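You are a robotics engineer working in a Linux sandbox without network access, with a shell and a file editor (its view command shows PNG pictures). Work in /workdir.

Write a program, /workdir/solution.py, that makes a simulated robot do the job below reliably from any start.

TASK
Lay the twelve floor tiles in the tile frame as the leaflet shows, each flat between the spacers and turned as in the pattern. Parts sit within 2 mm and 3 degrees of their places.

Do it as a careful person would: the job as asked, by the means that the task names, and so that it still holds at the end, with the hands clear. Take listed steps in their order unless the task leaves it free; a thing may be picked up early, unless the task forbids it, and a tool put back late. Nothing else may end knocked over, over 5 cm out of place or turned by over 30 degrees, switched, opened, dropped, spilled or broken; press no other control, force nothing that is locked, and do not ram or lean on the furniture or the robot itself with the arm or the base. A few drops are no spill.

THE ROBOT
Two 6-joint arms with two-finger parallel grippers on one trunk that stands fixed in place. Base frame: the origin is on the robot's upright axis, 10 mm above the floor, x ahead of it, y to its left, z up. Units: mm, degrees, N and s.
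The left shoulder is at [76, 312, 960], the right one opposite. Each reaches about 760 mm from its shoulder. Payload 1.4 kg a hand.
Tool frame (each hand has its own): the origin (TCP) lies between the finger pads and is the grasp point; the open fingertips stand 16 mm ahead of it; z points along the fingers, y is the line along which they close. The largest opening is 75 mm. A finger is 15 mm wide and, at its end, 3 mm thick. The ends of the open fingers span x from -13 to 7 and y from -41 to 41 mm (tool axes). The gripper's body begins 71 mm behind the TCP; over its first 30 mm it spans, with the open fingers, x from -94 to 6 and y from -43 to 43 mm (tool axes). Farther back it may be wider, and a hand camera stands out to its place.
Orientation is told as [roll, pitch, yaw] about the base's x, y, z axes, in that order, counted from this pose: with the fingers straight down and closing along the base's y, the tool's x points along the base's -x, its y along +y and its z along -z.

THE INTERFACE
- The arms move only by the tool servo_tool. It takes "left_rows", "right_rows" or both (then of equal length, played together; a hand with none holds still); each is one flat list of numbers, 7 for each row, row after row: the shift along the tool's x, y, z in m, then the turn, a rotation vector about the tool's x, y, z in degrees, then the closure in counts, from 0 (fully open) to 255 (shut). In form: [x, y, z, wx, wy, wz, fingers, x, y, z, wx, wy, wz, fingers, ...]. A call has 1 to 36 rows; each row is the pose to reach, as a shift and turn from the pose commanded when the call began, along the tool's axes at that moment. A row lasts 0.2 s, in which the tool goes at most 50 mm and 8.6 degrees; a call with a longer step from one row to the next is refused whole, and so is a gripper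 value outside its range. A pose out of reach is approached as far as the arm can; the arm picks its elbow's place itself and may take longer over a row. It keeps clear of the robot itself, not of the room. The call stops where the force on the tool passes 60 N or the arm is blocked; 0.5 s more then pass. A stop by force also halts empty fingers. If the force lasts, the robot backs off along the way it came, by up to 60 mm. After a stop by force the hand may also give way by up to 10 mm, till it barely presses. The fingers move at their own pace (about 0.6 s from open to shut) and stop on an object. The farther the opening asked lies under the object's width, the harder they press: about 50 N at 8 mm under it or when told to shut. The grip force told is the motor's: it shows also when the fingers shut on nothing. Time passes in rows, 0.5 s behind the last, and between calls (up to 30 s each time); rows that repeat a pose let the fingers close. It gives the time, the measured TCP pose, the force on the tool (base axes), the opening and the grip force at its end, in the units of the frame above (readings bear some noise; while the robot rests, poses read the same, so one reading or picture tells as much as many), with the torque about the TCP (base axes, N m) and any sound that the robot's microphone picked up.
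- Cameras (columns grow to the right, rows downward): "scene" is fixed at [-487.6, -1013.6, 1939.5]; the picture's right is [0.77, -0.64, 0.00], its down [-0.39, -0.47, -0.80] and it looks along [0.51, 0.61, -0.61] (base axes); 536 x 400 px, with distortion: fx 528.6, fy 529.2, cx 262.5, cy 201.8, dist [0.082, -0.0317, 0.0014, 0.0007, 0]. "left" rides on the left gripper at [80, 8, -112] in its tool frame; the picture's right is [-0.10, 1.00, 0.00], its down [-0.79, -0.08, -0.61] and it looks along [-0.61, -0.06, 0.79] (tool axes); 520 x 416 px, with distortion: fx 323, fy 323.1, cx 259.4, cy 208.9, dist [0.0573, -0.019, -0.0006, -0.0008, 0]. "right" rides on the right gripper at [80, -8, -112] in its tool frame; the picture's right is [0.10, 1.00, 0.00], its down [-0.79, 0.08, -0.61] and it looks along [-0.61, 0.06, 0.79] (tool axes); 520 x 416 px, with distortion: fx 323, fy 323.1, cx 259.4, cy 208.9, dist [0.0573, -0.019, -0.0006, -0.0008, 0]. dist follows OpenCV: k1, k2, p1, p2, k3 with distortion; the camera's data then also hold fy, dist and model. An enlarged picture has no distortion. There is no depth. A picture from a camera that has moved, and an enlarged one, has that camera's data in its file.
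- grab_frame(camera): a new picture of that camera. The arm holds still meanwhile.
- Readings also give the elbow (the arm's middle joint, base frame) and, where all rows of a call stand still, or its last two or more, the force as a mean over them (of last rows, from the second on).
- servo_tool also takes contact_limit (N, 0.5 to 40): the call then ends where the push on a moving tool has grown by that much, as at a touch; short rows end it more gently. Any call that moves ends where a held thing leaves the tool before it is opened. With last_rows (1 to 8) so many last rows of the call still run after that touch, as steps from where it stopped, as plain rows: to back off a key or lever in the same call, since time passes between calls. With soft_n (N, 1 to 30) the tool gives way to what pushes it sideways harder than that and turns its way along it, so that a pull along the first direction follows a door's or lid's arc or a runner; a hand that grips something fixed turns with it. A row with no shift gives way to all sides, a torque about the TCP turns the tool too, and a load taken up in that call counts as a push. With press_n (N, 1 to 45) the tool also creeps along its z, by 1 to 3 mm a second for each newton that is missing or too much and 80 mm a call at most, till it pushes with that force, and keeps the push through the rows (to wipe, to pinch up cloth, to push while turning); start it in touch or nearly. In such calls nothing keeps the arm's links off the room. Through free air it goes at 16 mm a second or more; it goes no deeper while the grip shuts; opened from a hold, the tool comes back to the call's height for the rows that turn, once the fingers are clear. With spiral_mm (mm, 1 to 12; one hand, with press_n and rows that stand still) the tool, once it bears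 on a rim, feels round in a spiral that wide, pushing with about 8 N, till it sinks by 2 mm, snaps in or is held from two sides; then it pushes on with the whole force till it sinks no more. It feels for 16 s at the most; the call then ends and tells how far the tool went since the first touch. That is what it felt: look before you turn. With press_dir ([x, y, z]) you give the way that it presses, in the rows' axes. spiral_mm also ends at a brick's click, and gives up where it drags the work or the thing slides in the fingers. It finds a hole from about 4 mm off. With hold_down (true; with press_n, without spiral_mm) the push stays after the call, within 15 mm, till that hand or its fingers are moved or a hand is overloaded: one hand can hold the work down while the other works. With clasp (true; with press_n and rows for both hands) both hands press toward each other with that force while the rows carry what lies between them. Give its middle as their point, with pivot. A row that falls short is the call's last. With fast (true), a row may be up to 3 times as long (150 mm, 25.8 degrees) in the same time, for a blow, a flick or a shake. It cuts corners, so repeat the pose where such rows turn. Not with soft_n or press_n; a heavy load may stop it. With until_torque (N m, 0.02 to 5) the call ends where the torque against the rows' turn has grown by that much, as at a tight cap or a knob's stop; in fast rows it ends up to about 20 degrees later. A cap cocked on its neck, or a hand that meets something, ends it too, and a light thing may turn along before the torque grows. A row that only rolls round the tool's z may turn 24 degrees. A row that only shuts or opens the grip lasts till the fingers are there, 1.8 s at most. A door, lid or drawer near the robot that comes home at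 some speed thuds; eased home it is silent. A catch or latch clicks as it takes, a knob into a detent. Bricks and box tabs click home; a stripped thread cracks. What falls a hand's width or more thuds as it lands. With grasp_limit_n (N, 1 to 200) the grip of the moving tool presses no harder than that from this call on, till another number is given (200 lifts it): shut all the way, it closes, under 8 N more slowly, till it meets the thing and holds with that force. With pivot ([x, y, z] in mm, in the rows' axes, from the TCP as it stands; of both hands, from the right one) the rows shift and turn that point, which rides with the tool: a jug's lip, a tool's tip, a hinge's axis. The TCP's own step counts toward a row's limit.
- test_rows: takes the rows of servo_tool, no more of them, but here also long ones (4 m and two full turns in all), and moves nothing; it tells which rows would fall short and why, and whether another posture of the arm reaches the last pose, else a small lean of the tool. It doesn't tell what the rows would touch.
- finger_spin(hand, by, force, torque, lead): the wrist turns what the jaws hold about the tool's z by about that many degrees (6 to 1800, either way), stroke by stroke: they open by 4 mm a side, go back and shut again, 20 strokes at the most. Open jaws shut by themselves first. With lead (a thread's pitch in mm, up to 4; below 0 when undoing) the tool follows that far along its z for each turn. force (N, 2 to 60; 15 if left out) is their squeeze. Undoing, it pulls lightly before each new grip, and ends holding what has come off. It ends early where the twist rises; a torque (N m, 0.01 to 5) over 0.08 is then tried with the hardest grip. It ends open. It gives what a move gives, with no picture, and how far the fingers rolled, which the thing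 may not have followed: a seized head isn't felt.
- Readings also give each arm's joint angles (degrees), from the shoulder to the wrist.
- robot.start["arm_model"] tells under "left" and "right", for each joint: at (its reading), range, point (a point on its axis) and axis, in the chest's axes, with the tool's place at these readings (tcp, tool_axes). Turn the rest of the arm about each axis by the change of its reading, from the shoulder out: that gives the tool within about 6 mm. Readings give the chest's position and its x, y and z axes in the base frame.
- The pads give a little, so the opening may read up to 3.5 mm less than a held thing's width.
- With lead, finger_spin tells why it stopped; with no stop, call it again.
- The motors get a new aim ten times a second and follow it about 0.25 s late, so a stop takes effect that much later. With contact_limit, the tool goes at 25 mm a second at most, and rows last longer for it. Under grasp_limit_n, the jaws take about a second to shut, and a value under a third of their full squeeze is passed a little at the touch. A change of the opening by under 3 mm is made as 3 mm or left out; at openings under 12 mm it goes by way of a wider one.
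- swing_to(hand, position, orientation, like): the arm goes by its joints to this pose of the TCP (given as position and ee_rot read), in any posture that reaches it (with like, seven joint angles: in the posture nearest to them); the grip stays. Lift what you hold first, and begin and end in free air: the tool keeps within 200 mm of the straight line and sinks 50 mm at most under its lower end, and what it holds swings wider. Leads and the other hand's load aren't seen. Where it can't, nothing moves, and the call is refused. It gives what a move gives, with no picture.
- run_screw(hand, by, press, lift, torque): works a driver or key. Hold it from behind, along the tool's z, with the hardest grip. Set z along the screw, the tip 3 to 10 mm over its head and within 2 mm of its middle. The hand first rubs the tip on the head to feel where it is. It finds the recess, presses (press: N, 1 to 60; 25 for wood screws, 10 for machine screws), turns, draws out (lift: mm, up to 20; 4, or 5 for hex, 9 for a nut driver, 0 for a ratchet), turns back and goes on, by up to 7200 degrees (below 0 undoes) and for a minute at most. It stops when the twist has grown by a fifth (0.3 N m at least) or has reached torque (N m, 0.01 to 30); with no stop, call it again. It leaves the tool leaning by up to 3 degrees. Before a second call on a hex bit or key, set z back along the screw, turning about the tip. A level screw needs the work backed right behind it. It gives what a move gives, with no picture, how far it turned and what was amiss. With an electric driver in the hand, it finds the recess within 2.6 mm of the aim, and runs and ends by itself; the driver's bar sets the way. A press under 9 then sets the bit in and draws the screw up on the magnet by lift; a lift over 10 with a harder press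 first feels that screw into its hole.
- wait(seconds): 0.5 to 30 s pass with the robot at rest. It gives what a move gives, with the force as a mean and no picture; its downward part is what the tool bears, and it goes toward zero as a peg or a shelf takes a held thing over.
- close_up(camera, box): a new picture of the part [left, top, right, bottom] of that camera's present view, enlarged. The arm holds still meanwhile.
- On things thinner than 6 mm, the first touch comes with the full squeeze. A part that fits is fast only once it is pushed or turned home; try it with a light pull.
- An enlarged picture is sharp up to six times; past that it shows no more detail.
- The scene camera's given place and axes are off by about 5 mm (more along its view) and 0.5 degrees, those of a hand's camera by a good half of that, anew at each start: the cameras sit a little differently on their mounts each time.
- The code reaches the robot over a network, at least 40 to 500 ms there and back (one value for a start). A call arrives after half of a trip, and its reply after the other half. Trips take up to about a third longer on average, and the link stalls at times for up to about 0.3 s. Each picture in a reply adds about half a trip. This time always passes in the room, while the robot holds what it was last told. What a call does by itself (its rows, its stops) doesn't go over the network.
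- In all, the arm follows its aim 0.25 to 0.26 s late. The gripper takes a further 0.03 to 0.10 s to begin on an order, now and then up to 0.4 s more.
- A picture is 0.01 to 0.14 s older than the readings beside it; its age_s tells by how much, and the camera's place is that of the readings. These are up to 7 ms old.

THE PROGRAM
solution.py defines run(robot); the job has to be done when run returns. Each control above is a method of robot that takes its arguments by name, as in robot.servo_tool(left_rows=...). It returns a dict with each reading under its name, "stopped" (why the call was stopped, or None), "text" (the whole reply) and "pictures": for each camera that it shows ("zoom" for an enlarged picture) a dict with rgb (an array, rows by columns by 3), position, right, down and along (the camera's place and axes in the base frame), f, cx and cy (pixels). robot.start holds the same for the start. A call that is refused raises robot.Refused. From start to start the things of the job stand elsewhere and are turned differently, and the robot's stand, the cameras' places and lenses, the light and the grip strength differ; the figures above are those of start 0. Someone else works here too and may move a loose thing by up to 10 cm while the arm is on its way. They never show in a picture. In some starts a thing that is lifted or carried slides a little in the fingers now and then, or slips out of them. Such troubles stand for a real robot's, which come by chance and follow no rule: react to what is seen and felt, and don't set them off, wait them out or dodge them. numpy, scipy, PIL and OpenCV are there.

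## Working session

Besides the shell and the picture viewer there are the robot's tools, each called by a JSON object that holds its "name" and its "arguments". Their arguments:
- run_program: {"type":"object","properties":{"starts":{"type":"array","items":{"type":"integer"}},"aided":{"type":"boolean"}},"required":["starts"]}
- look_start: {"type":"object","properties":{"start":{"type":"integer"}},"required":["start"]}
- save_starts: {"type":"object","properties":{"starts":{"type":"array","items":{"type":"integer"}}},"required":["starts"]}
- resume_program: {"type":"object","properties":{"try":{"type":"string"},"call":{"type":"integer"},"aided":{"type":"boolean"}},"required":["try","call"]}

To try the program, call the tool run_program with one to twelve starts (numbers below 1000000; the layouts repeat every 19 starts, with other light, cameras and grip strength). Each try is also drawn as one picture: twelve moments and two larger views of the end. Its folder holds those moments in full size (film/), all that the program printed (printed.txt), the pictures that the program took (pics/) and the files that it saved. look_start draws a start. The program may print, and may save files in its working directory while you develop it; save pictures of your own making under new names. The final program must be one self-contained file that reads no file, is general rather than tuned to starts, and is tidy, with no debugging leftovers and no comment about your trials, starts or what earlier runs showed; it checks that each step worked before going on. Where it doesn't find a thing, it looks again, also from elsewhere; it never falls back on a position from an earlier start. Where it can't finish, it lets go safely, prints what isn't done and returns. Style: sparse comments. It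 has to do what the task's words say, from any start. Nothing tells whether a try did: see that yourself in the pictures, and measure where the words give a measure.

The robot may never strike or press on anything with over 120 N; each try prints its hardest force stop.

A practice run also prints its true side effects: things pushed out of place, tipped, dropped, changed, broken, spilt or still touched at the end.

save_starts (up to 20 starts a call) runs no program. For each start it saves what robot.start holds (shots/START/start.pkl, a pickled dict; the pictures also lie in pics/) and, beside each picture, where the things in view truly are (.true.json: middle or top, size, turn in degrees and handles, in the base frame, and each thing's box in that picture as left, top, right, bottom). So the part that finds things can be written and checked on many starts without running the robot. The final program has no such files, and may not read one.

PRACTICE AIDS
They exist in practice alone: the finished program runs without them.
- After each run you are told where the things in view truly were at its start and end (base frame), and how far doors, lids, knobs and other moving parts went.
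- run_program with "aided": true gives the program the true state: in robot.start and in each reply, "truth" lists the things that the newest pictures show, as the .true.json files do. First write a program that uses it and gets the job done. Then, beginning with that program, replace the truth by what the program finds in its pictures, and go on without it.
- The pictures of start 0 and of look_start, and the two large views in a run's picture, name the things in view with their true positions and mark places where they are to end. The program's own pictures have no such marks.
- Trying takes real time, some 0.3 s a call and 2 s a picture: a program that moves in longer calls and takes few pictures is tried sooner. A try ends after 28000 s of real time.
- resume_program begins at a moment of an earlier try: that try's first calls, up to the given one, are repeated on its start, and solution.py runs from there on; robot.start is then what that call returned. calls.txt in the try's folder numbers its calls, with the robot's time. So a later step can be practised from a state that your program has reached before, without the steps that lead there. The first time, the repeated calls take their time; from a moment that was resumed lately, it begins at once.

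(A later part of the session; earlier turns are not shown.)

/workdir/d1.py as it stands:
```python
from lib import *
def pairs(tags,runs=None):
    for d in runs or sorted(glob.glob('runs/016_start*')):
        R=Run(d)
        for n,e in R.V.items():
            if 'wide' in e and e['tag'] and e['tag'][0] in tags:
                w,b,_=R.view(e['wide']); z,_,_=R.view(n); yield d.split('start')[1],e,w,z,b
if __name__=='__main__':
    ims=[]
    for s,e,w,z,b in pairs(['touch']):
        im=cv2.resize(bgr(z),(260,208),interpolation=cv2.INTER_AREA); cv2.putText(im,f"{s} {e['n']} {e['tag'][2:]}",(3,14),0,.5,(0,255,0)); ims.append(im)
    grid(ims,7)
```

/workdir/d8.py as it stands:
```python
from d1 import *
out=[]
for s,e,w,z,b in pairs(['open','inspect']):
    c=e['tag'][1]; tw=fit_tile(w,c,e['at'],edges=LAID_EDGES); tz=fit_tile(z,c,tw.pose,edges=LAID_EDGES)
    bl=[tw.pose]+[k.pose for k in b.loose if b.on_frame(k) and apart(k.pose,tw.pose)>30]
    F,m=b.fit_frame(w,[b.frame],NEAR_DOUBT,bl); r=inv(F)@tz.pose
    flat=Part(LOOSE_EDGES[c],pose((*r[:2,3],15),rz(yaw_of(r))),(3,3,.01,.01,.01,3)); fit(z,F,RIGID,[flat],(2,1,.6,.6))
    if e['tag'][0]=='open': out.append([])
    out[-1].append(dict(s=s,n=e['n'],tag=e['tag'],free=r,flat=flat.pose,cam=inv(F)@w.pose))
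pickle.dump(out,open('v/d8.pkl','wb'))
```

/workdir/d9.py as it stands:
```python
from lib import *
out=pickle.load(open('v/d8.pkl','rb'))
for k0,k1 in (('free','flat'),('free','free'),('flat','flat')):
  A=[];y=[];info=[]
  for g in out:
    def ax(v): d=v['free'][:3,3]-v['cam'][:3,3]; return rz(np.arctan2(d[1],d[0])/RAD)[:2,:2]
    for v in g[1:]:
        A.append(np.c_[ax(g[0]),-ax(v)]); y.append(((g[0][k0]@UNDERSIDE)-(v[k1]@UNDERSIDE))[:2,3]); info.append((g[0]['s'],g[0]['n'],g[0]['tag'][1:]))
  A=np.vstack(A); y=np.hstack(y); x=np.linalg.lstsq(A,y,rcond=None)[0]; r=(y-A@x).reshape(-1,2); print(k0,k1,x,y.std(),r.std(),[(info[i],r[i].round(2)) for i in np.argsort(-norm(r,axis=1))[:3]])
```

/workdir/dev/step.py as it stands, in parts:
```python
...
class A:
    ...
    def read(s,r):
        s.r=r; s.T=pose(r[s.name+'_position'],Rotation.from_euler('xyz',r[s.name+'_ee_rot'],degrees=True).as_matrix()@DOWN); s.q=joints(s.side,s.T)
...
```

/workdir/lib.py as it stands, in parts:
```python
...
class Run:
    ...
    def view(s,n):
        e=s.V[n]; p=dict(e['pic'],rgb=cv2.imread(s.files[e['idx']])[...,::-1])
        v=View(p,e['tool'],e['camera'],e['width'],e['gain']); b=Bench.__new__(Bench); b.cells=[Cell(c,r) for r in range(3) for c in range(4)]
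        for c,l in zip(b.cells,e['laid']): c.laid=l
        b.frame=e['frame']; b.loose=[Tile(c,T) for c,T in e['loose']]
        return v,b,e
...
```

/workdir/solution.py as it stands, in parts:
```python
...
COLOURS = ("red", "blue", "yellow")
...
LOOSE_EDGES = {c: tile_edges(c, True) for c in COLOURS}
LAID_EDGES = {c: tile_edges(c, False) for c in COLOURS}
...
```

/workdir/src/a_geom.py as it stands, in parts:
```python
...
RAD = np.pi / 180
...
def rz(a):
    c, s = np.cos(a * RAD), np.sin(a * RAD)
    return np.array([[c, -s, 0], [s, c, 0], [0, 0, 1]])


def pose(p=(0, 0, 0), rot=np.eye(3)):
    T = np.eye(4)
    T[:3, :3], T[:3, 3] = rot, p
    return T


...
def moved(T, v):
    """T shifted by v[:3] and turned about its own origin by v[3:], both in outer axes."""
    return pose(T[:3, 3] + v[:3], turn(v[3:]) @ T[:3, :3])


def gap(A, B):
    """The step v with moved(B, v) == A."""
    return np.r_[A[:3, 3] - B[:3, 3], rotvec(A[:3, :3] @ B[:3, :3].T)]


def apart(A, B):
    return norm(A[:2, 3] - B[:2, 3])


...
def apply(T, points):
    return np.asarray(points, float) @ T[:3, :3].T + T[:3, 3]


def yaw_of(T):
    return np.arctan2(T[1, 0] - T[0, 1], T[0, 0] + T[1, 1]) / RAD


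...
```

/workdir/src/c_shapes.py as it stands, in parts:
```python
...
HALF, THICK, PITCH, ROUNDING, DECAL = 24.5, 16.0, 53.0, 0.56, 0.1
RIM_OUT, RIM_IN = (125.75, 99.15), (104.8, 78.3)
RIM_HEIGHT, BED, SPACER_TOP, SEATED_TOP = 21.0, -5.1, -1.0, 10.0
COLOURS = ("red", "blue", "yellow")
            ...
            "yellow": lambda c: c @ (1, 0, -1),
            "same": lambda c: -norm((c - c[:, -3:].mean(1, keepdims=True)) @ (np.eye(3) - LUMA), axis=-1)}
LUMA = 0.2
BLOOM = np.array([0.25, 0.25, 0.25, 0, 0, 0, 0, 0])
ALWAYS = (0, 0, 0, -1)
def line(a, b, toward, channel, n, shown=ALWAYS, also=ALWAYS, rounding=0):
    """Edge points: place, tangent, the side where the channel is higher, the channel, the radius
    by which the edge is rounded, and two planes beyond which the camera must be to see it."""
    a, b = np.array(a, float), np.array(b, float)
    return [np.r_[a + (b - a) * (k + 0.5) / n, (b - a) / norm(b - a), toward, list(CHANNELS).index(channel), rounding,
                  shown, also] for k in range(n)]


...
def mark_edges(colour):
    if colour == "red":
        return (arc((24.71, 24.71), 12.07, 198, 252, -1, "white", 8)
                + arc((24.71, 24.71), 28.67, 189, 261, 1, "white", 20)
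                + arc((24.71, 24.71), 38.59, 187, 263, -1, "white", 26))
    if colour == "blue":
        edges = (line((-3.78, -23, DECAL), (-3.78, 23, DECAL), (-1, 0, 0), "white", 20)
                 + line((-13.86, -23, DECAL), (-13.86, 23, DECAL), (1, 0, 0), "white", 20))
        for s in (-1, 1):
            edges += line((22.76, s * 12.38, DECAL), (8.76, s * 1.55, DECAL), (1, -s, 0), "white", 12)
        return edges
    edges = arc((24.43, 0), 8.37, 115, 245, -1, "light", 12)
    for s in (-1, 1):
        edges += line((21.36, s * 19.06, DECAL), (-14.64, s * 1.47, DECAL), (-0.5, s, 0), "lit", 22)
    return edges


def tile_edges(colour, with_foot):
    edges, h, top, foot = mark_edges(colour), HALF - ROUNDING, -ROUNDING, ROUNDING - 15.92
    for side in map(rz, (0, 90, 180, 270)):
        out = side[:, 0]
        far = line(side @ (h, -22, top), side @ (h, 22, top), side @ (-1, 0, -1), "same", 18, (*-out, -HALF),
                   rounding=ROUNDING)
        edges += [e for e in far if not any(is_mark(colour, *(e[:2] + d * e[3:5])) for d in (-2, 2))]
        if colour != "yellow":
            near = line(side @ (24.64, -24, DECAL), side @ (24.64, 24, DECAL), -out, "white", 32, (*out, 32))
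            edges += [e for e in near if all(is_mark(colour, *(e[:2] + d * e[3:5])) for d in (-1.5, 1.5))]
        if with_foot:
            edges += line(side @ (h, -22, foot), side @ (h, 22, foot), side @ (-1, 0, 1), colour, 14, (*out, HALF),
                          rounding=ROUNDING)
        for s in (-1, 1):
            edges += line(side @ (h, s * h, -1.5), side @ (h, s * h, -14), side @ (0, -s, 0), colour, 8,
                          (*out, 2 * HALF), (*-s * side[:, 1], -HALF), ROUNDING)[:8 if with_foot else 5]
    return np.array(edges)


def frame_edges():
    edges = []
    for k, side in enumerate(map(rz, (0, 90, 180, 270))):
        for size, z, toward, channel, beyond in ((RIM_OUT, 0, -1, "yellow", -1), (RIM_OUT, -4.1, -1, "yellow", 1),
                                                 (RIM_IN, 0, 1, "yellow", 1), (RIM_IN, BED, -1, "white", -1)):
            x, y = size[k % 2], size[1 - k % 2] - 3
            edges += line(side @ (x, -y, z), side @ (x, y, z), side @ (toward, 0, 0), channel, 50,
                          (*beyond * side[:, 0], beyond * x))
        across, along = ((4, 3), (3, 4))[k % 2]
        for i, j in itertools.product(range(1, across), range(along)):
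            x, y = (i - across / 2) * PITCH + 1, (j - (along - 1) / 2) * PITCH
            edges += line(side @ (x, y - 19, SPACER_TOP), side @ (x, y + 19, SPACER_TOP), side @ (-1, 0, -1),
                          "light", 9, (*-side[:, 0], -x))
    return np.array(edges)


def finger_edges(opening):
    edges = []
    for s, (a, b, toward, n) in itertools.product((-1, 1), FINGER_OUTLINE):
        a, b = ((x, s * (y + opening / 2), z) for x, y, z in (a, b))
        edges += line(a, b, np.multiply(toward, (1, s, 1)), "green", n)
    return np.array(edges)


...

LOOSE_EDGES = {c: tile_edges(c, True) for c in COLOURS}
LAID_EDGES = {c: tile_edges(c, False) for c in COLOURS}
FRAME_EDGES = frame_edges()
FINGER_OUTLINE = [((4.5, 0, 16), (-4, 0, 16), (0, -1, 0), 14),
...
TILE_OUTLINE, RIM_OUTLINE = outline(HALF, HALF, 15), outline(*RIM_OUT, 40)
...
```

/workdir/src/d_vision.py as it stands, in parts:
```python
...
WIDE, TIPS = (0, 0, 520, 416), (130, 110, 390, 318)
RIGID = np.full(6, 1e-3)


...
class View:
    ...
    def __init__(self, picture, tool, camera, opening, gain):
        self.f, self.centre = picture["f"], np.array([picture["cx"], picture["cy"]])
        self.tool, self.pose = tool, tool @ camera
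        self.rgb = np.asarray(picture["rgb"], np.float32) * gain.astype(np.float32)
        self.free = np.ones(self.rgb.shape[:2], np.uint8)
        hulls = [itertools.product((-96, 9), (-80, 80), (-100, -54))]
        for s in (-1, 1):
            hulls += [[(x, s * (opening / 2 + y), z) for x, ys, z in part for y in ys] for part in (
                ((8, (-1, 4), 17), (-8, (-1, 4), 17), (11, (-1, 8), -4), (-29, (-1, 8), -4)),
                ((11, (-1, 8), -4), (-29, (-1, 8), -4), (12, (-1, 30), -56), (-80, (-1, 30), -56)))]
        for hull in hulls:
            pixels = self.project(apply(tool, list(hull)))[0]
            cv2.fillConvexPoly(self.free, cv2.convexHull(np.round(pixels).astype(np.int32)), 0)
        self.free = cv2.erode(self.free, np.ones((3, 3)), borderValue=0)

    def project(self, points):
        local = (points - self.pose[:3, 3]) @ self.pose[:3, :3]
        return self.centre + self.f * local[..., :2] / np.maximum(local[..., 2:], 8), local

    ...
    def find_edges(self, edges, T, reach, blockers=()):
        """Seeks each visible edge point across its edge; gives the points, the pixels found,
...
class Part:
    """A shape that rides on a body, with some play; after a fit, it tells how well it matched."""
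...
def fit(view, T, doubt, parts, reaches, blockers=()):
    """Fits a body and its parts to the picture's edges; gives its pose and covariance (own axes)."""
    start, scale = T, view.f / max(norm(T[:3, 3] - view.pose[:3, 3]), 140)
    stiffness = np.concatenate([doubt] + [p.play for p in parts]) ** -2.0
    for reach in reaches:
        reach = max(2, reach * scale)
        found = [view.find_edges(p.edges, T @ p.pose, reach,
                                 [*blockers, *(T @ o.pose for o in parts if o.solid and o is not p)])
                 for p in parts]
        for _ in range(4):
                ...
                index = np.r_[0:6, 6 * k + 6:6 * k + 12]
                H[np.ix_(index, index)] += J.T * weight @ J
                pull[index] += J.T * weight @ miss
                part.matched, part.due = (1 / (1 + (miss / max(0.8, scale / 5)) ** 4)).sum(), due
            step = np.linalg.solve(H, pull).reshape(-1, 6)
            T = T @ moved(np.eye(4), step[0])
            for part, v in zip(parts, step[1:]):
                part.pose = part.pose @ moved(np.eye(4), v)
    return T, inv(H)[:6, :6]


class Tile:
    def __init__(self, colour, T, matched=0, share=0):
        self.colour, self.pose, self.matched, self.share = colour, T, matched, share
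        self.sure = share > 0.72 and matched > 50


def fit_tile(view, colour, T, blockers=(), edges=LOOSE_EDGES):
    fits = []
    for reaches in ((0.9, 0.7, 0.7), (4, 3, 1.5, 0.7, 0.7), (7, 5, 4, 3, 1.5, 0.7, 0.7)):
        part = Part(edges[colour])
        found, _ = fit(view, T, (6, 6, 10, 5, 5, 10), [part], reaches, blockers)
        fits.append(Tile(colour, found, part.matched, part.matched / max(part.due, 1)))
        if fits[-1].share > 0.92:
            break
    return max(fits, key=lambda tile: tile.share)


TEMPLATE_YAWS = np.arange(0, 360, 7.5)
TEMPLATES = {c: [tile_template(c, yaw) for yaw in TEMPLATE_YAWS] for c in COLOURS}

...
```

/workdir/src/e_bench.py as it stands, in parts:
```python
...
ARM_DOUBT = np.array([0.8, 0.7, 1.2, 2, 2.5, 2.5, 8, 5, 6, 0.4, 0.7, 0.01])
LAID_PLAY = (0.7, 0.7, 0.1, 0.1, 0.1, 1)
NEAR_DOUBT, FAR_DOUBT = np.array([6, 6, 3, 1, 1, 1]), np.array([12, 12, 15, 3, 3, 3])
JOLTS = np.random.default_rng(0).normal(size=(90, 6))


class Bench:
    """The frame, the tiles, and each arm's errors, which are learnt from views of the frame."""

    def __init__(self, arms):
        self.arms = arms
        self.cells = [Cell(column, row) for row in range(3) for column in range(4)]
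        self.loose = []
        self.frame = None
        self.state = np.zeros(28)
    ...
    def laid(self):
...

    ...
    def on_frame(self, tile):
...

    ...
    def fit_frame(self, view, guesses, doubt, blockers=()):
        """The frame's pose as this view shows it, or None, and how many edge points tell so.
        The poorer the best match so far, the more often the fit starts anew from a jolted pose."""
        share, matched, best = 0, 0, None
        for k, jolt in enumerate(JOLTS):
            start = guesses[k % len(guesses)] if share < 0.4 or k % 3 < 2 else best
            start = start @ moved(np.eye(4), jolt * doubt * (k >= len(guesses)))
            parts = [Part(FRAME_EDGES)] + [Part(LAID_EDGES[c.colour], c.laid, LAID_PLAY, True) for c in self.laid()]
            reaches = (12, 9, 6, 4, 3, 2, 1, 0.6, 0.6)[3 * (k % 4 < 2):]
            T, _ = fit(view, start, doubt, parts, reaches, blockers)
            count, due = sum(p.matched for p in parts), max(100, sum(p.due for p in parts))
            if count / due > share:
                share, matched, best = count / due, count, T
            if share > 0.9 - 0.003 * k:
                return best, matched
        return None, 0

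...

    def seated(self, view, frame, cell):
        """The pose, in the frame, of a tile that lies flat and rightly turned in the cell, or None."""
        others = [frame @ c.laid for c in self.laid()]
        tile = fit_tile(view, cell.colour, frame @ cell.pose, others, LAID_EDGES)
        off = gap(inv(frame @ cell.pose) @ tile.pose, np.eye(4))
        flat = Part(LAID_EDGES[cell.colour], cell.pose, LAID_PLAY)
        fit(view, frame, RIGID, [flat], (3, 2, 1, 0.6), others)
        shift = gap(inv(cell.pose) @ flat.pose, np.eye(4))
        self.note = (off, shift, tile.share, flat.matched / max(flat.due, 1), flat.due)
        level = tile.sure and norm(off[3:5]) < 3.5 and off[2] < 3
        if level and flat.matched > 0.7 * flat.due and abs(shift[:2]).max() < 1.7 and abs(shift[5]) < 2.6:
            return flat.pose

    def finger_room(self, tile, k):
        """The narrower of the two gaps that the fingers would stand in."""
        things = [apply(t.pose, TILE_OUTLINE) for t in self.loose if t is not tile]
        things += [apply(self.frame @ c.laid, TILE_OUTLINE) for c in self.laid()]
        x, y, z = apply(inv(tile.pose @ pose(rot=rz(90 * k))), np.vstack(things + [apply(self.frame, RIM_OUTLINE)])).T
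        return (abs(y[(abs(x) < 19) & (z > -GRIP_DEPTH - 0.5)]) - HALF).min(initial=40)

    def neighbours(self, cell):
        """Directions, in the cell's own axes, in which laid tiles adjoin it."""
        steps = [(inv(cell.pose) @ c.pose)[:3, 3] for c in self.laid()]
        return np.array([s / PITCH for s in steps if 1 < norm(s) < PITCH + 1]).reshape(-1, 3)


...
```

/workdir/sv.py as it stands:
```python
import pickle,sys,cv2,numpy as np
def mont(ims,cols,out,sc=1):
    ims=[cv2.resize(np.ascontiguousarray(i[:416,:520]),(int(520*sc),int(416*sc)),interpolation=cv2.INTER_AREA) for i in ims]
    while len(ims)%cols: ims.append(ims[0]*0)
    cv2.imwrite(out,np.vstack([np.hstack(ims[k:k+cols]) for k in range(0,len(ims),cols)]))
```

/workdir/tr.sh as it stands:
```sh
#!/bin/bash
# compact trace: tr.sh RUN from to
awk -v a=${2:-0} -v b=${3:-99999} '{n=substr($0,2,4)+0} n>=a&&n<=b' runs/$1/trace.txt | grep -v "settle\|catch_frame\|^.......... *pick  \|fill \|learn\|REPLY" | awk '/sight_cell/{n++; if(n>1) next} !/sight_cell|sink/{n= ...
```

```bash
cd /workdir && sed -i 's/np.array(\[picture\["cx"\], picture\["cy"\]\])/np.array([picture["cx"], picture["cy"]]) - 0.5/' src/d_vision.py && python3 d8.py && python3 d9.py && python3 - <<'EOF'
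from lib import *
out=pickle.load(open('v/d8.pkl','rb'))
for c in COLOURS:
  for kind in ('open','inspect'):
    a=[]
    for g in out:
        for v in g:
            if v['tag'][0]==kind and v['tag'][1]==c:
                d=v['free'][:3,3]-v['cam'][:3,3]; R=rz(np.arctan2(d[1],d[0])/RAD); n=v['free'][:3,2]@R/RAD
                a.append((v['free'][2,3]-15,n[0],n[1]))
    print(c,kind,np.mean(a,0),np.std(a,0))
EOF
```

```text
free flat [ 0.45 -0.02  0.22  0.09] 0.37682178638821245 0.25355566500398063 [(('13', 336, ('yellow', 1, 16)), array([-0.67, -1.02])), (('4', 222, ('yellow', 0, 33)), array([-0.89,  0.40])), (('3', 113, ('red', 0, 22)), array([ 0.32, -0.73]))]
free free [0.44 0.03 0.59 0.05] 0.569410930636892 0.42996753616882416 [(('13', 336, ('yellow', 1, 16)), array([-1.44, -1.56])), (('11', 320, ('yellow', 0, 38)), array([-1.63, -1.34])), (('3', 209, ('yellow', 3, 0)), array([0.66, 1.44]))]
flat flat [ 0.53 -0.01  0.20  0.08] 0.39186977992795713 0.23707492311859774 [(('13', 336, ('yellow', 1, 16)), array([-0.56, -0.99])), (('3', 113, ('red', 0, 22)), array([ 0.31, -0.91])), (('4', 312, ('blue', 2, 8)), array([0.66, 0.38]))]
red open [0.04 0.00 0.07] [0.17 0.12 0.12]
red inspect [-0.50  0.06  0.36] [0.45 0.25 0.26]
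blue open [ 0.03 -0.09 -0.01] [0.13 0.09 0.18]
blue inspect [-0.86  0.04  0.21] [0.44 0.29 0.36]
yellow open [0.03 0.02 0.16] [0.21 0.22 0.26]
yellow inspect [-0.65  0.16  0.32] [0.63 0.69 1.06]
```

```bash
cd /workdir && cat > d11.py <<'EOF'
from d1 import *
def lin(view,edges,T,F,bl):
    sc=view.f/norm(T[:3,3]-view.pose[:3,3]); P,px,n,_=view.find_edges(edges,T,max(2,.8*sc),bl)
    idx=[np.flatnonzero((edges[:,:3]==p).all(1)) for p in P]
    eye=apply(inv(T),view.pose[:3,3]); vis=(edges[:,11:].reshape(-1,2,4)@(*eye,-1)>0).all(1); idx=np.array([i[vis[i]][0] for i in idx])
    at,loc=view.project(apply(T,P)); miss=((px-at)*n).sum(1)
    slope=np.c_[n,-(n*loc[:,:2]).sum(1)/loc[:,2]]*view.f/loc[:,2:]@view.pose[:3,:3].T
    return dict(E=edges[idx],idx=idx,miss=miss,sF=slope@F[:3,:3],pF=apply(inv(F)@T,P),sT=slope@T[:3,:3])
out=[]
for s,e,w,z,b in pairs(['open','inspect']):
    c=e['tag'][1]; tw=fit_tile(w,c,e['at'],edges=LAID_EDGES); tz=fit_tile(z,c,tw.pose,edges=LAID_EDGES)
    oth=[k.pose for k in b.loose if b.on_frame(k) and apart(k.pose,tw.pose)>30]
    F,m=b.fit_frame(w,[b.frame],NEAR_DOUBT,[tw.pose]+oth); r=inv(F)@tz.pose
    if e['tag'][0]=='open': out.append([])
    out[-1].append(dict(s=s,c=c,tag=e['tag'],r=r,frame=lin(w,FRAME_EDGES,F,F,[tz.pose]+oth),framez=lin(z,FRAME_EDGES,F,F,[tz.pose]+oth),tile=lin(z,LOOSE_EDGES[c],tz.pose,F,oth)))
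pickle.dump(out,open('v/d11.pkl','wb'))
EOF
python3 d11.py; cat > d12.py <<'EOF'
from lib import *
import scipy.sparse as sp, scipy.sparse.linalg as spl
out=pickle.load(open('v/d11.pkl','rb'))
def solve(use):
    cols={}; I=[];J=[];V=[];y=[];kind=[]; n0=0
    def add(name,rows,val):
        if isinstance(name,str) and name not in use: return
        k=cols.setdefault(name,len(cols)); I.append(rows); J.append(np.full(len(rows),k)); V.append(val)
    for gi,g in enumerate(out):
        ref=pose((*g[0]['r'][:2,3],15),rz(yaw_of(g[0]['r'])))
        for vi,v in enumerate(g):
            for key in ('frame','framez','tile'):
                d=v[key]; E=d['E']; rows=n0+np.arange(len(E)); n0+=len(E); miss=d['miss'].copy(); sF,pF,sT=d['sF'],d['pF'],d['sT']; mag=norm(sT,axis=1)
                for k,col in enumerate(np.c_[sF,np.cross(pF,sF)*RAD].T): add((gi,vi,k),rows,col)
                rnd=abs(sT).sum(1)-mag
                if key=='tile':
                    miss-=((apply(ref,E[:,:3])-pF)*sF).sum(1)
                    for k,col in enumerate((sF[:,0],sF[:,1],np.cross(E[:,:3],sT)[:,2]*RAD)): add((gi,k),rows,col)
                    mark=E[:,2]>0
                    add('top',rows,sF[:,2]); add('mark'+v['c'],rows,(E[:,:2]*sT[:,:2]).sum(1)*mark/100); add('half',rows,(E[:,:2]*sT[:,:2]).sum(1)*~mark/24)
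                    add('decal',rows,sT[:,2]*mark); add('tround',rows,rnd*~mark); add('foot',rows,sT[:,2]*(E[:,2]<-15)); kind+=[0]*len(E)
                else:
                    spc=E[:,9]==1; nx=abs(E[:,3])<.5; a=np.where(nx,E[:,0],E[:,1]); sa=np.where(nx,sT[:,0],sT[:,1]); tw=np.where(nx,E[:,6],E[:,7])
                    outer=~spc&(abs(a)>np.where(nx,115,90)); inner=~spc&~outer; top=E[:,2]>-2
                    add('sw',rows,-tw*sa*spc); add('sz',rows,sT[:,2]*spc); add('sr',rows,rnd*spc); add('rr',rows,rnd*(~spc&top)); add('sbloom',rows,-1.0*spc)
                    for nm,m in (('ox',outer&nx),('oy',outer&~nx),('ix',inner&nx),('iy',inner&~nx)): add(nm,rows,np.sign(a)*sa*m)
                    add('bed',rows,sT[:,2]*(inner&~top)); add('low',rows,sT[:,2]*(outer&~top)); add('bedx',rows,np.sign(a)*sa*(inner&~top)); add('lowx',rows,np.sign(a)*sa*(outer&~top))
                    kind+=list(np.select([spc,outer&top,outer,inner&top],[1,2,3,4],5))
                y.append(miss)
    A=sp.csr_matrix((np.hstack(V),(np.hstack(I),np.hstack(J)))); y=np.hstack(y); w=np.ones(len(y)); kind=np.array(kind)
    for _ in range(8):
        H=(A.T@sp.diags(w)@A).toarray()+1e-6*np.eye(A.shape[1]); x=np.linalg.solve(H,A.T@(w*y)); r=y-A@x; w=1/(1+(r/.4)**2)
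    print('cost %.0f'%np.log1p((r/.4)**2).sum(),{k:round(x[i],2) for k,i in cols.items() if isinstance(k,str)}.__repr__().replace('np.float64',''),np.array([np.median(abs(r[kind==k])) for k in range(6)]))
base=['top','ox','oy','ix','iy','bed','low','sw','sz']; marks=['mark'+c for c in COLOURS]
solve(['top']); solve(base); solve(base+['sr','rr']); solve(base+marks+['half']); solve(base+marks+['half','sr','rr']); solve(base+marks+['half','sr','rr','decal','tround','foot','sbloom','bedx','lowx'])
EOF
python3 d12.py
```

```text
cost 28069 {'top': (0.18)} [0.18 0.23 0.14 0.14 0.13 0.19]
cost 24586 {'sw': (-0.16), 'sz': (0.11), 'ox': (0.32), 'oy': (0.37), 'ix': (0.38), 'iy': (0.3), 'bed': (-0.18), 'low': (0.0), 'top': (0.31)} [0.15 0.23 0.11 0.13 0.13 0.17]
cost 23476 {'sw': (0.05), 'sz': (0.67), 'sr': (1.9), 'rr': (0.63), 'ox': (0.38), 'oy': (0.41), 'ix': (0.35), 'iy': (0.27), 'bed': (-0.46), 'low': (-0.22), 'top': (0.03)} [0.15 0.21 0.10 0.13 0.12 0.15]
cost 23997 {'sw': (-0.19), 'sz': (0.08), 'ox': (0.09), 'oy': (0.17), 'ix': (0.21), 'iy': (0.17), 'bed': (-0.2), 'low': (-0.12), 'top': (0.31), 'markred': (-0.34), 'half': (-0.07), 'markblue': (-0.4), 'markyellow': (-0.24)} [0.15 0.21 0.11 0.13 0.12 0.17]
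cost 22539 {'sw': (0.08), 'sz': (0.7), 'sr': (2.22), 'rr': (0.75), 'ox': (0.14), 'oy': (0.21), 'ix': (0.17), 'iy': (0.13), 'bed': (-0.54), 'low': (-0.41), 'top': (-0.03), 'markred': (-0.37), 'half': (-0.08), 'markblue': (-0.45), 'markyellow': (-0.28)} [0.14 0.19 0.10 0.14 0.12 0.14]
cost 21802 {'sw': (-0.01), 'sz': (0.55), 'sr': (1.98), 'rr': (0.98), 'sbloom': (0.19), 'ox': (0.23), 'oy': (0.33), 'ix': (0.07), 'iy': (0.06), 'bed': (-0.66), 'low': (-1.06), 'bedx': (0.18), 'lowx': (-0.23), 'top': (-0.03), 'markred': (-0.36), 'half': (-0.04), 'decal': (-0.04), 'tround': (0.14), 'foot': (-0.05), 'markblue': (-0.43), 'markyellow': (-0.27)} [0.14 0.18 0.10 0.14 0.11 0.14]
```

```bash
cd /workdir && python3 - <<'EOF'
p='src/c_shapes.py'; s=open(p).read()
for a,b in (("24.71","24.62"),("24.7,","24.6,"),("24.7)","24.6)"),("12.07","12.03"),("28.67","28.56"),("38.59","38.45"),("-3.78","-3.76"),("-13.86","-13.8"),("22.76","22.66"),("12.38","12.32"),("8.76","8.72"),("1.55","1.54"),("24.43","24.36"),("8.37","8.35"),("21.36","21.3"),("19.06","19.01"),("-14.64","-14.6"),("24.64","24.54"),("HALF - ROUNDING, -ROUNDING, ROUNDING - 15.92","24.42 - ROUNDING, -ROUNDING, ROUNDING - 15.92"),
 ("(125.75, 99.15), (104.8, 78.3)","(125.9, 99.4), (104.95, 78.45)"),("21.0, -5.1, -1.0, 10.0","21.0, -5.65, -1.0, 10.0")):
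    assert a in s,a; s=s.replace(a,b)
old=s[s.index("def frame_edges"):s.index("def finger_edges")]
s=s.replace(old,'''def frame_edges():
    edges = []
    for k, side in enumerate(map(rz, (0, 90, 180, 270))):
        for size, z, toward, channel, beyond in ((RIM_OUT, 0, -1, "yellow", -1), (RIM_OUT, -4.5, -1, "yellow", 1),
                                                 (RIM_IN, 0, 1, "yellow", 1), (RIM_IN, BED, -1, "white", -1)):
            r = 0.75 * (z == 0)
            x, y = size[k % 2] + toward * r, size[1 - k % 2] - 3
            edges += line(side @ (x, -y, z - r), side @ (x, y, z - r), side @ (toward, 0, 0), channel, 50,
                          (*beyond * side[:, 0], beyond * x), rounding=r)
        across, along = ((4, 3), (3, 4))[k % 2]
        for i, j in itertools.product(range(1, across), range(along)):
            x, y = (i - across / 2) * PITCH - 1.14, (j - (along - 1) / 2) * PITCH
            edges += line(side @ (x, y - 19, -2.52), side @ (x, y + 19, -2.52), side @ (-1, 0, -1),
                          "light", 9, (*-side[:, 0], -x), rounding=2.22)
    return np.array(edges)


''')
open(p,'w').write(s)
EOF
python3 d8.py && python3 d9.py && python3 d11.py && python3 d12.py | cut -c1-330 | sed -n '1p;5p'; python3 - <<'EOF'
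from lib import *
out=pickle.load(open('v/d8.pkl','rb'))
for c in COLOURS:
  for kind in ('open','inspect'):
    a=[]
    for g in out:
        for v in g:
            if v['tag'][0]==kind and v['tag'][1]==c:
                d=v['free'][:3,3]-v['cam'][:3,3]; R=rz(np.arctan2(d[1],d[0])/RAD); n=v['free'][:3,2]@R/RAD
                a.append((v['free'][2,3]-15,n[0],n[1]))
    print(c,kind,np.mean(a,0),np.std(a,0))
EOF
```

```text
free flat [-0.09 -0.06 -0.28  0.09] 0.29622599661228044 0.257880732144352 [(('13', 336, ('yellow', 1, 16)), array([-0.89, -1.00])), (('4', 312, ('blue', 2, 8)), array([0.90, 0.25])), (('3', 113, ('red', 0, 22)), array([ 0.27, -0.89]))]
free free [-0.17  0.05 -0.16  0.05] 0.6578526228325444 0.6463520753608213 [(('17', 149, ('blue', 1, 0)), array([6.25, 1.92])), (('13', 336, ('yellow', 1, 16)), array([-1.56, -1.51])), (('11', 320, ('yellow', 0, 38)), array([-1.42, -1.27]))]
flat flat [-0.21 -0.03 -0.23  0.07] 0.25177585389555107 0.20353803822877792 [(('13', 336, ('yellow', 1, 16)), array([-0.56, -1.06])), (('3', 113, ('red', 0, 22)), array([ 0.26, -1.00])), (('4', 312, ('blue', 2, 8)), array([0.79, 0.25]))]
cost 23767 {'top': (-0.08)} [0.15 0.21 0.10 0.13 0.13 0.14]
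cost 23497 {'sw': (0.05), 'sz': (0.05), 'sr': (0.02), 'rr': (-0.17), 'ox': (0.07), 'oy': (0.01), 'ix': (0.04), 'iy': (-0.02), 'bed': (0.1), 'low': (-0.26), 'top': (0.01), 'markred': (0.09), 'half': (0.02), 'markblue': (0.05), 'markyellow': (0.08)} [0.14 0.20 0.11 0.15 0.12 0.15]
red open [-0.15 -0.16  0.06] [0.18 0.19 0.13]
red inspect [-0.22 -0.13  0.36] [0.36 0.26 0.27]
blue open [-0.14 -0.25 -0.01] [0.11 0.09 0.19]
blue inspect [-0.77  0.48  0.47] [1.30 3.11 1.31]
yellow open [-0.06 -0.06  0.14] [0.18 0.21 0.27]
yellow inspect [-0.30  0.02  0.32] [0.67 0.70 1.06]
```

```bash
cd /workdir && cat > d13.py <<'EOF'
from d1 import *
A=[]; rng=np.random.default_rng(0)
for s,e,w,z,b in pairs(['inspect']):
    c=e['tag'][1]; tw=fit_tile(w,c,e['at']); tz=fit_tile(z,c,tw.pose)
    bl=[tw.pose]+[k.pose for k in b.loose if b.on_frame(k) and apart(k.pose,tw.pose)>30]
    F,m=b.fit_frame(w,[b.frame],NEAR_DOUBT,bl); r=inv(F)@tz.pose; row=[]
    T0=pose((*r[:2,3],15),rz(yaw_of(r))); ray=r[:3,3]-(inv(F)@w.pose)[:3,3]; ray/=ray[2]
    for dz,tilt in ((0,0),(-5,0),(-2.5,5.9),(-2.5,4.1)):
        T=moved(T0,np.r_[ray*dz+(*rng.uniform(-1,1,2),0),rz(rng.uniform(0,360))[:,0]*tilt])
        flat=Part(LAID_EDGES[c],T,(1,1,.1,.03,.03,1.5)); fit(z,F,RIGID,[flat],(3,2,1,.6,.6)); row.append(flat.matched/flat.due)
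        t=fit_tile(z,c,F@flat.pose,edges=LAID_EDGES); o=gap(inv(F@T)@t.pose,np.eye(4)); row+=[o[2],norm(o[3:5])]
    A.append(row)
print(np.percentile(A,[0,3,10,50,90,97,100],axis=0))
EOF
python3 d13.py
```

```text
[[ 0.78 -2.14  0.02  0.38  1.67  0.02  0.25 -0.78  3.67  0.28 -0.78  3.02]
 [ 0.81 -1.35  0.08  0.42  3.09  0.07  0.33  0.97  5.12  0.37  1.12  3.37]
 [ 0.85 -0.92  0.11  0.45  3.99  0.12  0.36  1.59  5.32  0.42  1.54  3.67]
 [ 0.96 -0.35  0.53  0.57  4.64  0.53  0.50  2.20  5.88  0.56  2.19  4.11]
 [ 1.00  0.24  1.07  0.65  5.21  1.10  0.63  2.75  6.58  0.71  2.74  4.70]
 [ 1.00  0.39  2.22  0.73  5.39  2.02  0.69  2.95  6.85  0.75  2.92  5.26]
 [ 1.00  0.56  3.82  0.81  5.82  4.14  0.79  3.27  9.86  0.82  3.38  7.96]]
```

```bash
cd /workdir && for r in 011_start9 012_start9 013_start0 013_start11 013_start3 013_start6 016_start{0,3,4,6,11,13,17}; do echo "== $r picks $(grep -c -- '-> pick True' runs/$r/trace.txt)"; grep -h "REPLY.*\(leaves\|left the\|slip\|slid\)\|not seen in the fingers" runs/$r/trace.txt | cut -c1-150 | head -6; done; grep -h "tips" runs/013_start{0,3,6,11}/trace.txt runs/012*/trace.txt | awk '{print int($NF)}' | sort -n | uniq -c | tr '\n' ';'
```

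```text
== 011_start9 picks 1
== 012_start9 picks 12
== 013_start0 picks 15
[ 943]   REPLY servo_tool stopped in row 6 (right hand): the held thing left the tool; the commanded pose is now the measured one ["right joints allow
== 013_start11 picks 13
== 013_start3 picks 13
== 013_start6 picks 11
[ 132]   REPLY servo_tool stopped in row 6 (left hand): the held thing left the tool; the commanded pose is now the measured one ["left joints allow a
[ 155]    REPLY servo_tool stopped in row 8 (left hand): the held thing left the tool; the commanded pose is now the measured one ["left joints allow 
[ 177]    REPLY servo_tool stopped in row 9 (left hand): the held thing left the tool; the commanded pose is now the measured one ["left joints allow 
[ 449]   REPLY servo_tool stopped in row 11 (right hand): the held thing left the tool; the commanded pose is now the measured one ["right joints allo
== 016_start0 picks 6
== 016_start3 picks 6
== 016_start4 picks 6
== 016_start6 picks 6
== 016_start11 picks 6
== 016_start13 picks 6
== 016_start17 picks 6
     11 -11;    145 -10;    161 -9;     20 -8;     35 -7;    108 -6;    100 -5;     24 -4;      1 0;
```

```bash
cd /workdir && ./tr.sh 013_start6 100 290 | cut -c1-130; echo; ./tr.sh 013_start6 420 470| cut -c1-130; echo; ./tr.sh 013_start0 915 990 | cut -c1-130 | head -20; grep -h "tips" runs/012*/trace.txt | awk '{print $NF}' | tr '\n' ' '
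```

```text
[ 102] -> sight_tiles 4 found, 10 loose
[ 104] -> sight_tiles 6 found, 12 loose
[ 104] find_spot 
[ 108] -> plan (red<[517.65 432.19 766.59] y-66.2 t0.9> 0.96/113, (L, 2, 28), None)
[ 108] pick red<[517.65 432.19 766.59] y-66.2 t0.9> 0.96/113 (L, 2, 28)
[ 111] -> sight_tiles 2 found, 12 loose
[ 131] -> pick True w=48.1 f=49.7 calls=23
[ 133] !! left arm stopped: stopped in row 6 (left hand): the held thing left the tool; the commanded pose is now the measured one
[ 140] -> sight_tiles 6 found, 12 loose
[ 140] -> plan (red<[516.64 433.46 764.90] y-66.6 t1.2> 0.98/98, (L, 2, 28), None)
[ 140] pick red<[516.64 433.46 764.90] y-66.6 t1.2> 0.98/98 (L, 2, 28)
[ 143] -> sight_tiles 2 found, 12 loose
[ 150] -> pick True w=48.1 f=49.9 calls=10
[ 153] -> sight_cell off [ 7.34 9.02 19.59 -1.02 -6.09 1.71] tips 0.5
[ 156] !! left arm stopped: stopped in row 8 (left hand): the held thing left the tool; the commanded pose is now the measured one
[ 162] -> sight_tiles 3 found, 12 loose
[ 162] -> plan (red<[610.99 133.76 765.90] y174.1 t3.1> 0.91/107, (L, 2, 22), <[312.00 2.00 750.15] y60.0 t0.0>)
[ 162] pick red<[610.99 133.76 765.90] y174.1 t3.1> 0.91/107 (L, 2, 22)
[ 164] -> sight_tiles 2 found, 12 loose
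[ 176] -> pick True w=48.4 f=49.4 calls=14
[ 176] set_down L <[312.00 2.00 750.15] y60.0 t0.0>
[ 178] !! left arm stopped: stopped in row 9 (left hand): the held thing left the tool; the commanded pose is now the measured one
[ 184] -> sight_tiles 4 found, 12 loose
[ 184] -> plan (red<[576.58 140.17 769.54] y159.0 t1.6> 0.95/116, (L, 2, 22), <[312.00 2.00 750.15] y60.0 t0.0>)
[ 184] pick red<[576.58 140.17 769.54] y159.0 t1.6> 0.95/116 (L, 2, 22)
[ 186] -> sight_tiles 2 found, 12 loose
[ 203] -> pick True w=48.4 f=50.3 calls=19
[ 203] set_down L <[312.00 2.00 750.15] y60.0 t0.0>
[ 212] find_spot 
[ 215] -> plan (red<[ 570.23 -308.34 761.24] y65.2 t1.5> 0.89/76, (R, 3, 38), None)
[ 215] pick red<[ 570.23 -308.34 761.24] y65.2 t1.5> 0.89/76 (R, 3, 38)
[ 220] -> sight_tiles 2 found, 12 loose
[ 231] -> pick True w=48.1 f=50.2 calls=16
[ 234] !! the frame is not where it was
[ 234] find_frame 
[ 236] set_down R <[390.00 -76.00 751.46] y180.0 t0.0>
[ 246] find_spot 
[ 251] -> plan (red<[315.88 -1.56 751.27] y60.0 t0.8> 0.00/0, (L, 2, 28), None)
[ 251] pick red<[315.88 -1.56 751.27] y60.0 t0.8> 0.00/0 (L, 2, 28)
[ 254] -> sight_tiles 2 found, 12 loose
[ 263] -> pick True w=48.1 f=49.5 calls=12
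[ 266] -> sight_cell off [ 6.81 7.80 25.13 -1.29 -2.10 1.82] tips -5.8

[ 427] find_spot 
[ 432] -> plan (red<[398.87 74.29 756.16] y84.2 t3.0> 0.83/80, (R, 3, 38), None)
[ 432] pick red<[398.87 74.29 756.16] y84.2 t3.0> 0.83/80 (R, 3, 38)
[ 438] -> sight_tiles 1 found, 12 loose
[ 448] -> pick True w=48.1 f=49.5 calls=16
[ 450] !! right arm stopped: stopped in row 11 (right hand): the held thing left the tool; the commanded pose is now the measured 
[ 459] -> sight_tiles 1 found, 12 loose
[ 459] -> plan (red<[305.83 7.36 751.25] y-165.0 t1.6> 0.00/0, (R, 3, 38), None)
[ 459] pick red<[305.83 7.36 751.25] y-165.0 t1.6> 0.00/0 (R, 3, 38)
[ 464] -> sight_tiles 2 found, 12 loose

[ 920] -> sight_cell off [ 0.13 -1.75 9.10 -1.29 0.61 0.04] tips -5.5
[ 923] -> insert True calls=22
[ 930] -> seated cell11 True ([ 0.23 0.79 1.64 0.98 1.39 -0.37], [-0.02 0.08 0.01 0.01 0.01 0.10], 0.99, 0.97, 92)
[ 930] -> plan (blue<[ 441.84 -117.87 752.21] y3.0 t0.9> 0.98/113, (R, 0, 28), None)
[ 930] pick blue<[ 441.84 -117.87 752.21] y3.0 t0.9> 0.98/113 (R, 0, 28)
[ 935] -> sight_tiles 4 found, 6 loose
[ 942] -> pick True w=48.0 f=49.8 calls=12
[ 944] !! right arm stopped: stopped in row 6 (right hand): the held thing left the tool; the commanded pose is now the measured o
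[ 948] -> plan (blue<[ 525.93 -198.24 756.55] y96.1 t4.1> 0.86/50, (R, 0, 28), None)
[ 948] pick blue<[ 525.93 -198.24 756.55] y96.1 t4.1> 0.86/50 (R, 0, 28)
[ 951] -> sight_tiles 3 found, 5 loose
[ 967] -> pick True w=48.0 f=50.1 calls=19
[ 970] -> sight_cell off [-2.01 0.59 35.56 -0.21 0.35 -0.43] tips -4.5
[ 983] -> insert True calls=11
[ 989] -> seated cell01 True ([ 0.27 0.25 -0.36 -0.61 0.26 -0.60], [ 0.01 0.39 -0.01 -0.01 0.01 -0.24], 1.00, 0.99, 88)
[ 989] -> plan (red<[ 456.35 -286.46 755.86] y78.5 t1.0> 1.00/59, (R, 0, 0), <[ 336.00 -100.00 744.66] y105.0 t0.0>)
[ 989] pick red<[ 456.35 -286.46 755.86] y78.5 t1.0> 1.00/59 (R, 0, 0)
-4.6 -4.8 -4.8 -4.8 -4.7 -4.7 -4.8 -4.7 -4.7 -4.8 -4.7 -4.8 -6.1 -5.7 -5.8 -5.7 -5.7 -5.7 -5.7 -6.0 -5.7 -5.7 -5.7 -7.1 -6.7 -6.8 -6.8 -6.9 -7.2 -7.0 -6.9 -7.0 -6.9 -5.3 -5.5 -5.4 -5.4 -5.4 -5.4 -5.3 -5.3 -5.7 -5.7 -5.7 -5.7 -5.7 -6.1 -6.0 -6.5 -6.7 -6.4 -4.6 -4.6 -4.7 -4.8 -4.8 -5.4 -5.2 -5.5 -5.4 -5.2 -5.6 -5.8 -5.8 -6.1 -7.4 -7.4 -7.5 -7.6 -7.6 -5.5 -5.8 -5.4 -5.5 -5.8 -5.6 -5.7 -5.7 -5.6 -5.9 -6.7 -6.5 -6.9 -6.7 -6.9 -6.5 
```

```bash
cd /workdir && python3 - <<'EOF'
def sub(p,pairs):
    s=open(p).read()
    for a,b in pairs:
        if isinstance(a,tuple): a=s[s.index(a[0]):s.index(a[1])]
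        assert a in s,(p,a); s=s.replace(a,b)
    open(p,'w').write(s)
open('ed.py','w').write('''def sub(p,pairs):
    s=open(p).read()
    for a,b in pairs:
        if isinstance(a,tuple): i=s.index(a[0]); a=s[i:s.index(a[1],i)]
        assert a in s,(p,a); s=s.replace(a,b)
    open(p,'w').write(s)
''')
sub('src/c_shapes.py',[
("def tile_edges(colour, with_foot):","def tile_edges(colour):"),
("edges, h, top, foot = mark_edges(colour), 24.42 - ROUNDING, -ROUNDING, ROUNDING - 15.92","edges, h, top = mark_edges(colour), 24.42 - ROUNDING, -ROUNDING"),
(("        if with_foot:","        for s in (-1, 1):\n            edges += line(side @ (h, s * h"),""),
("side @ (h, s * h, -14), side @ (0, -s, 0), colour, 8,","side @ (h, s * h, -10), side @ (0, -s, 0), colour, 6,"),
("[:8 if with_foot else 5]",""),
(("LOOSE_EDGES = ","FRAME_EDGES = "),"TILE_EDGES = {c: tile_edges(c) for c in COLOURS}\n"),
("(np.eye(3) - LUMA)","(np.eye(3) - 0.2)"),("LUMA = 0.2\n",""),
])
sub('src/d_vision.py',[
("RIGID = np.full(6, 1e-3)\n","RIGID, TILE_DOUBT = np.full(6, 1e-3), np.array([4, 4, 8, 10, 10, 6])\nJOLTS = np.random.default_rng(0).normal(size=(90, 6))\n"),
(("class Tile:","TEMPLATE_YAWS = "),'''class Tile:
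    def __init__(self, colour, T, share=0):
        self.colour, self.pose, self.share = colour, T, share
        self.sure = share > 0.75


def fit_tile(view, colour, T, blockers=()):
    """Fits a tile near T, starting anew from jolted poses while the match is middling."""
    best = Tile(colour, T)
    for k, jolt in enumerate(JOLTS):
        start = (T, best.pose)[k % 2] @ moved(np.eye(4), jolt * TILE_DOUBT) if k > 2 else T
        part, reaches = Part(TILE_EDGES[colour]), (7, 5, 4, 3, 1.5, 0.9, 0.7, 0.7)[(5, 2, 0)[k % 3]:]
        found = fit(view, start, TILE_DOUBT, [part], reaches, blockers)
        best = max(best, Tile(colour, found, part.matched / max(part.due, 60)), key=lambda tile: tile.share)
        if best.share > 0.95 - 0.006 * k or k > 1 and best.share < 0.32 + 0.015 * k:
            return best


'''),
("gives its pose and covariance (own axes).","gives the body's pose."),
("    return T, inv(H)[:6, :6]","    return T"),
])
sub('src/e_bench.py',[
("JOLTS = np.random.default_rng(0).normal(size=(90, 6))\n",""),
("LAID_PLAY = (0.7, 0.7, 0.1, 0.1, 0.1, 1)","LAID_PLAY = (0.7, 0.7, 0.1, 0.05, 0.05, 1)"),
("LAID_EDGES","TILE_EDGES"),("T, _ = fit(","T = fit("),("0.9 - 0.003 * k","0.9 - 0.0025 * k"),
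(("    def seated","    def neighbours"),'''    def seated(self, view, frame, cell):
        """The pose, in the frame, of a tile that lies flat and rightly turned in the cell, or None."""
        others = [frame @ c.laid for c in self.laid()]
        flat = Part(TILE_EDGES[cell.colour], cell.pose, LAID_PLAY)
        fit(view, frame, RIGID, [flat], (3, 2, 1, 0.6, 0.6), others)
        free = fit_tile(view, cell.colour, frame @ flat.pose, others)
        shift, off = gap(flat.pose, cell.pose), gap(inv(frame) @ free.pose, cell.pose)
        NOTE[:] = off, shift, free.share, flat.matched / max(flat.due, 1), flat.due
        level = free.sure and norm(off[3:5]) < 3.2 and off[2] < 2.2 and flat.matched > 0.7 * flat.due
        if level and norm(shift[:2]) < 1.9 and abs(shift[5]) < 2.8:
            return flat.pose

    def finger_room(self, tile, k, depth):
        """The narrower of the two gaps that the fingers would stand in."""
        things = [apply(t.pose, TILE_OUTLINE) for t in self.loose if t is not tile]
        things += [apply(self.frame @ c.laid, TILE_OUTLINE) for c in self.laid()]
        x, y, z = apply(inv(tile.pose @ pose(rot=rz(90 * k))), np.vstack(things + [apply(self.frame, RIM_OUTLINE)])).T
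        return (abs(y[(abs(x) < 13 + depth) & (z > -depth - 0.5)]) - HALF).min(initial=40)

'''),
("class Bench:","NOTE = []\n\n\nclass Bench:"),
])
EOF
python3 d4.py
```

```text
Traceback (most recent call last):
  File "/workdir/d4.py", line 16, in <module>
    if f: k=fit_tile(v,c,f[0][2]); true_.append((f[0][0],k.share,k.matched)); k.share<.8 and print(s,n,c,np.array(true_[-1]))
                                                                 ^^^^^^^^^
AttributeError: 'Tile' object has no attribute 'matched'
```

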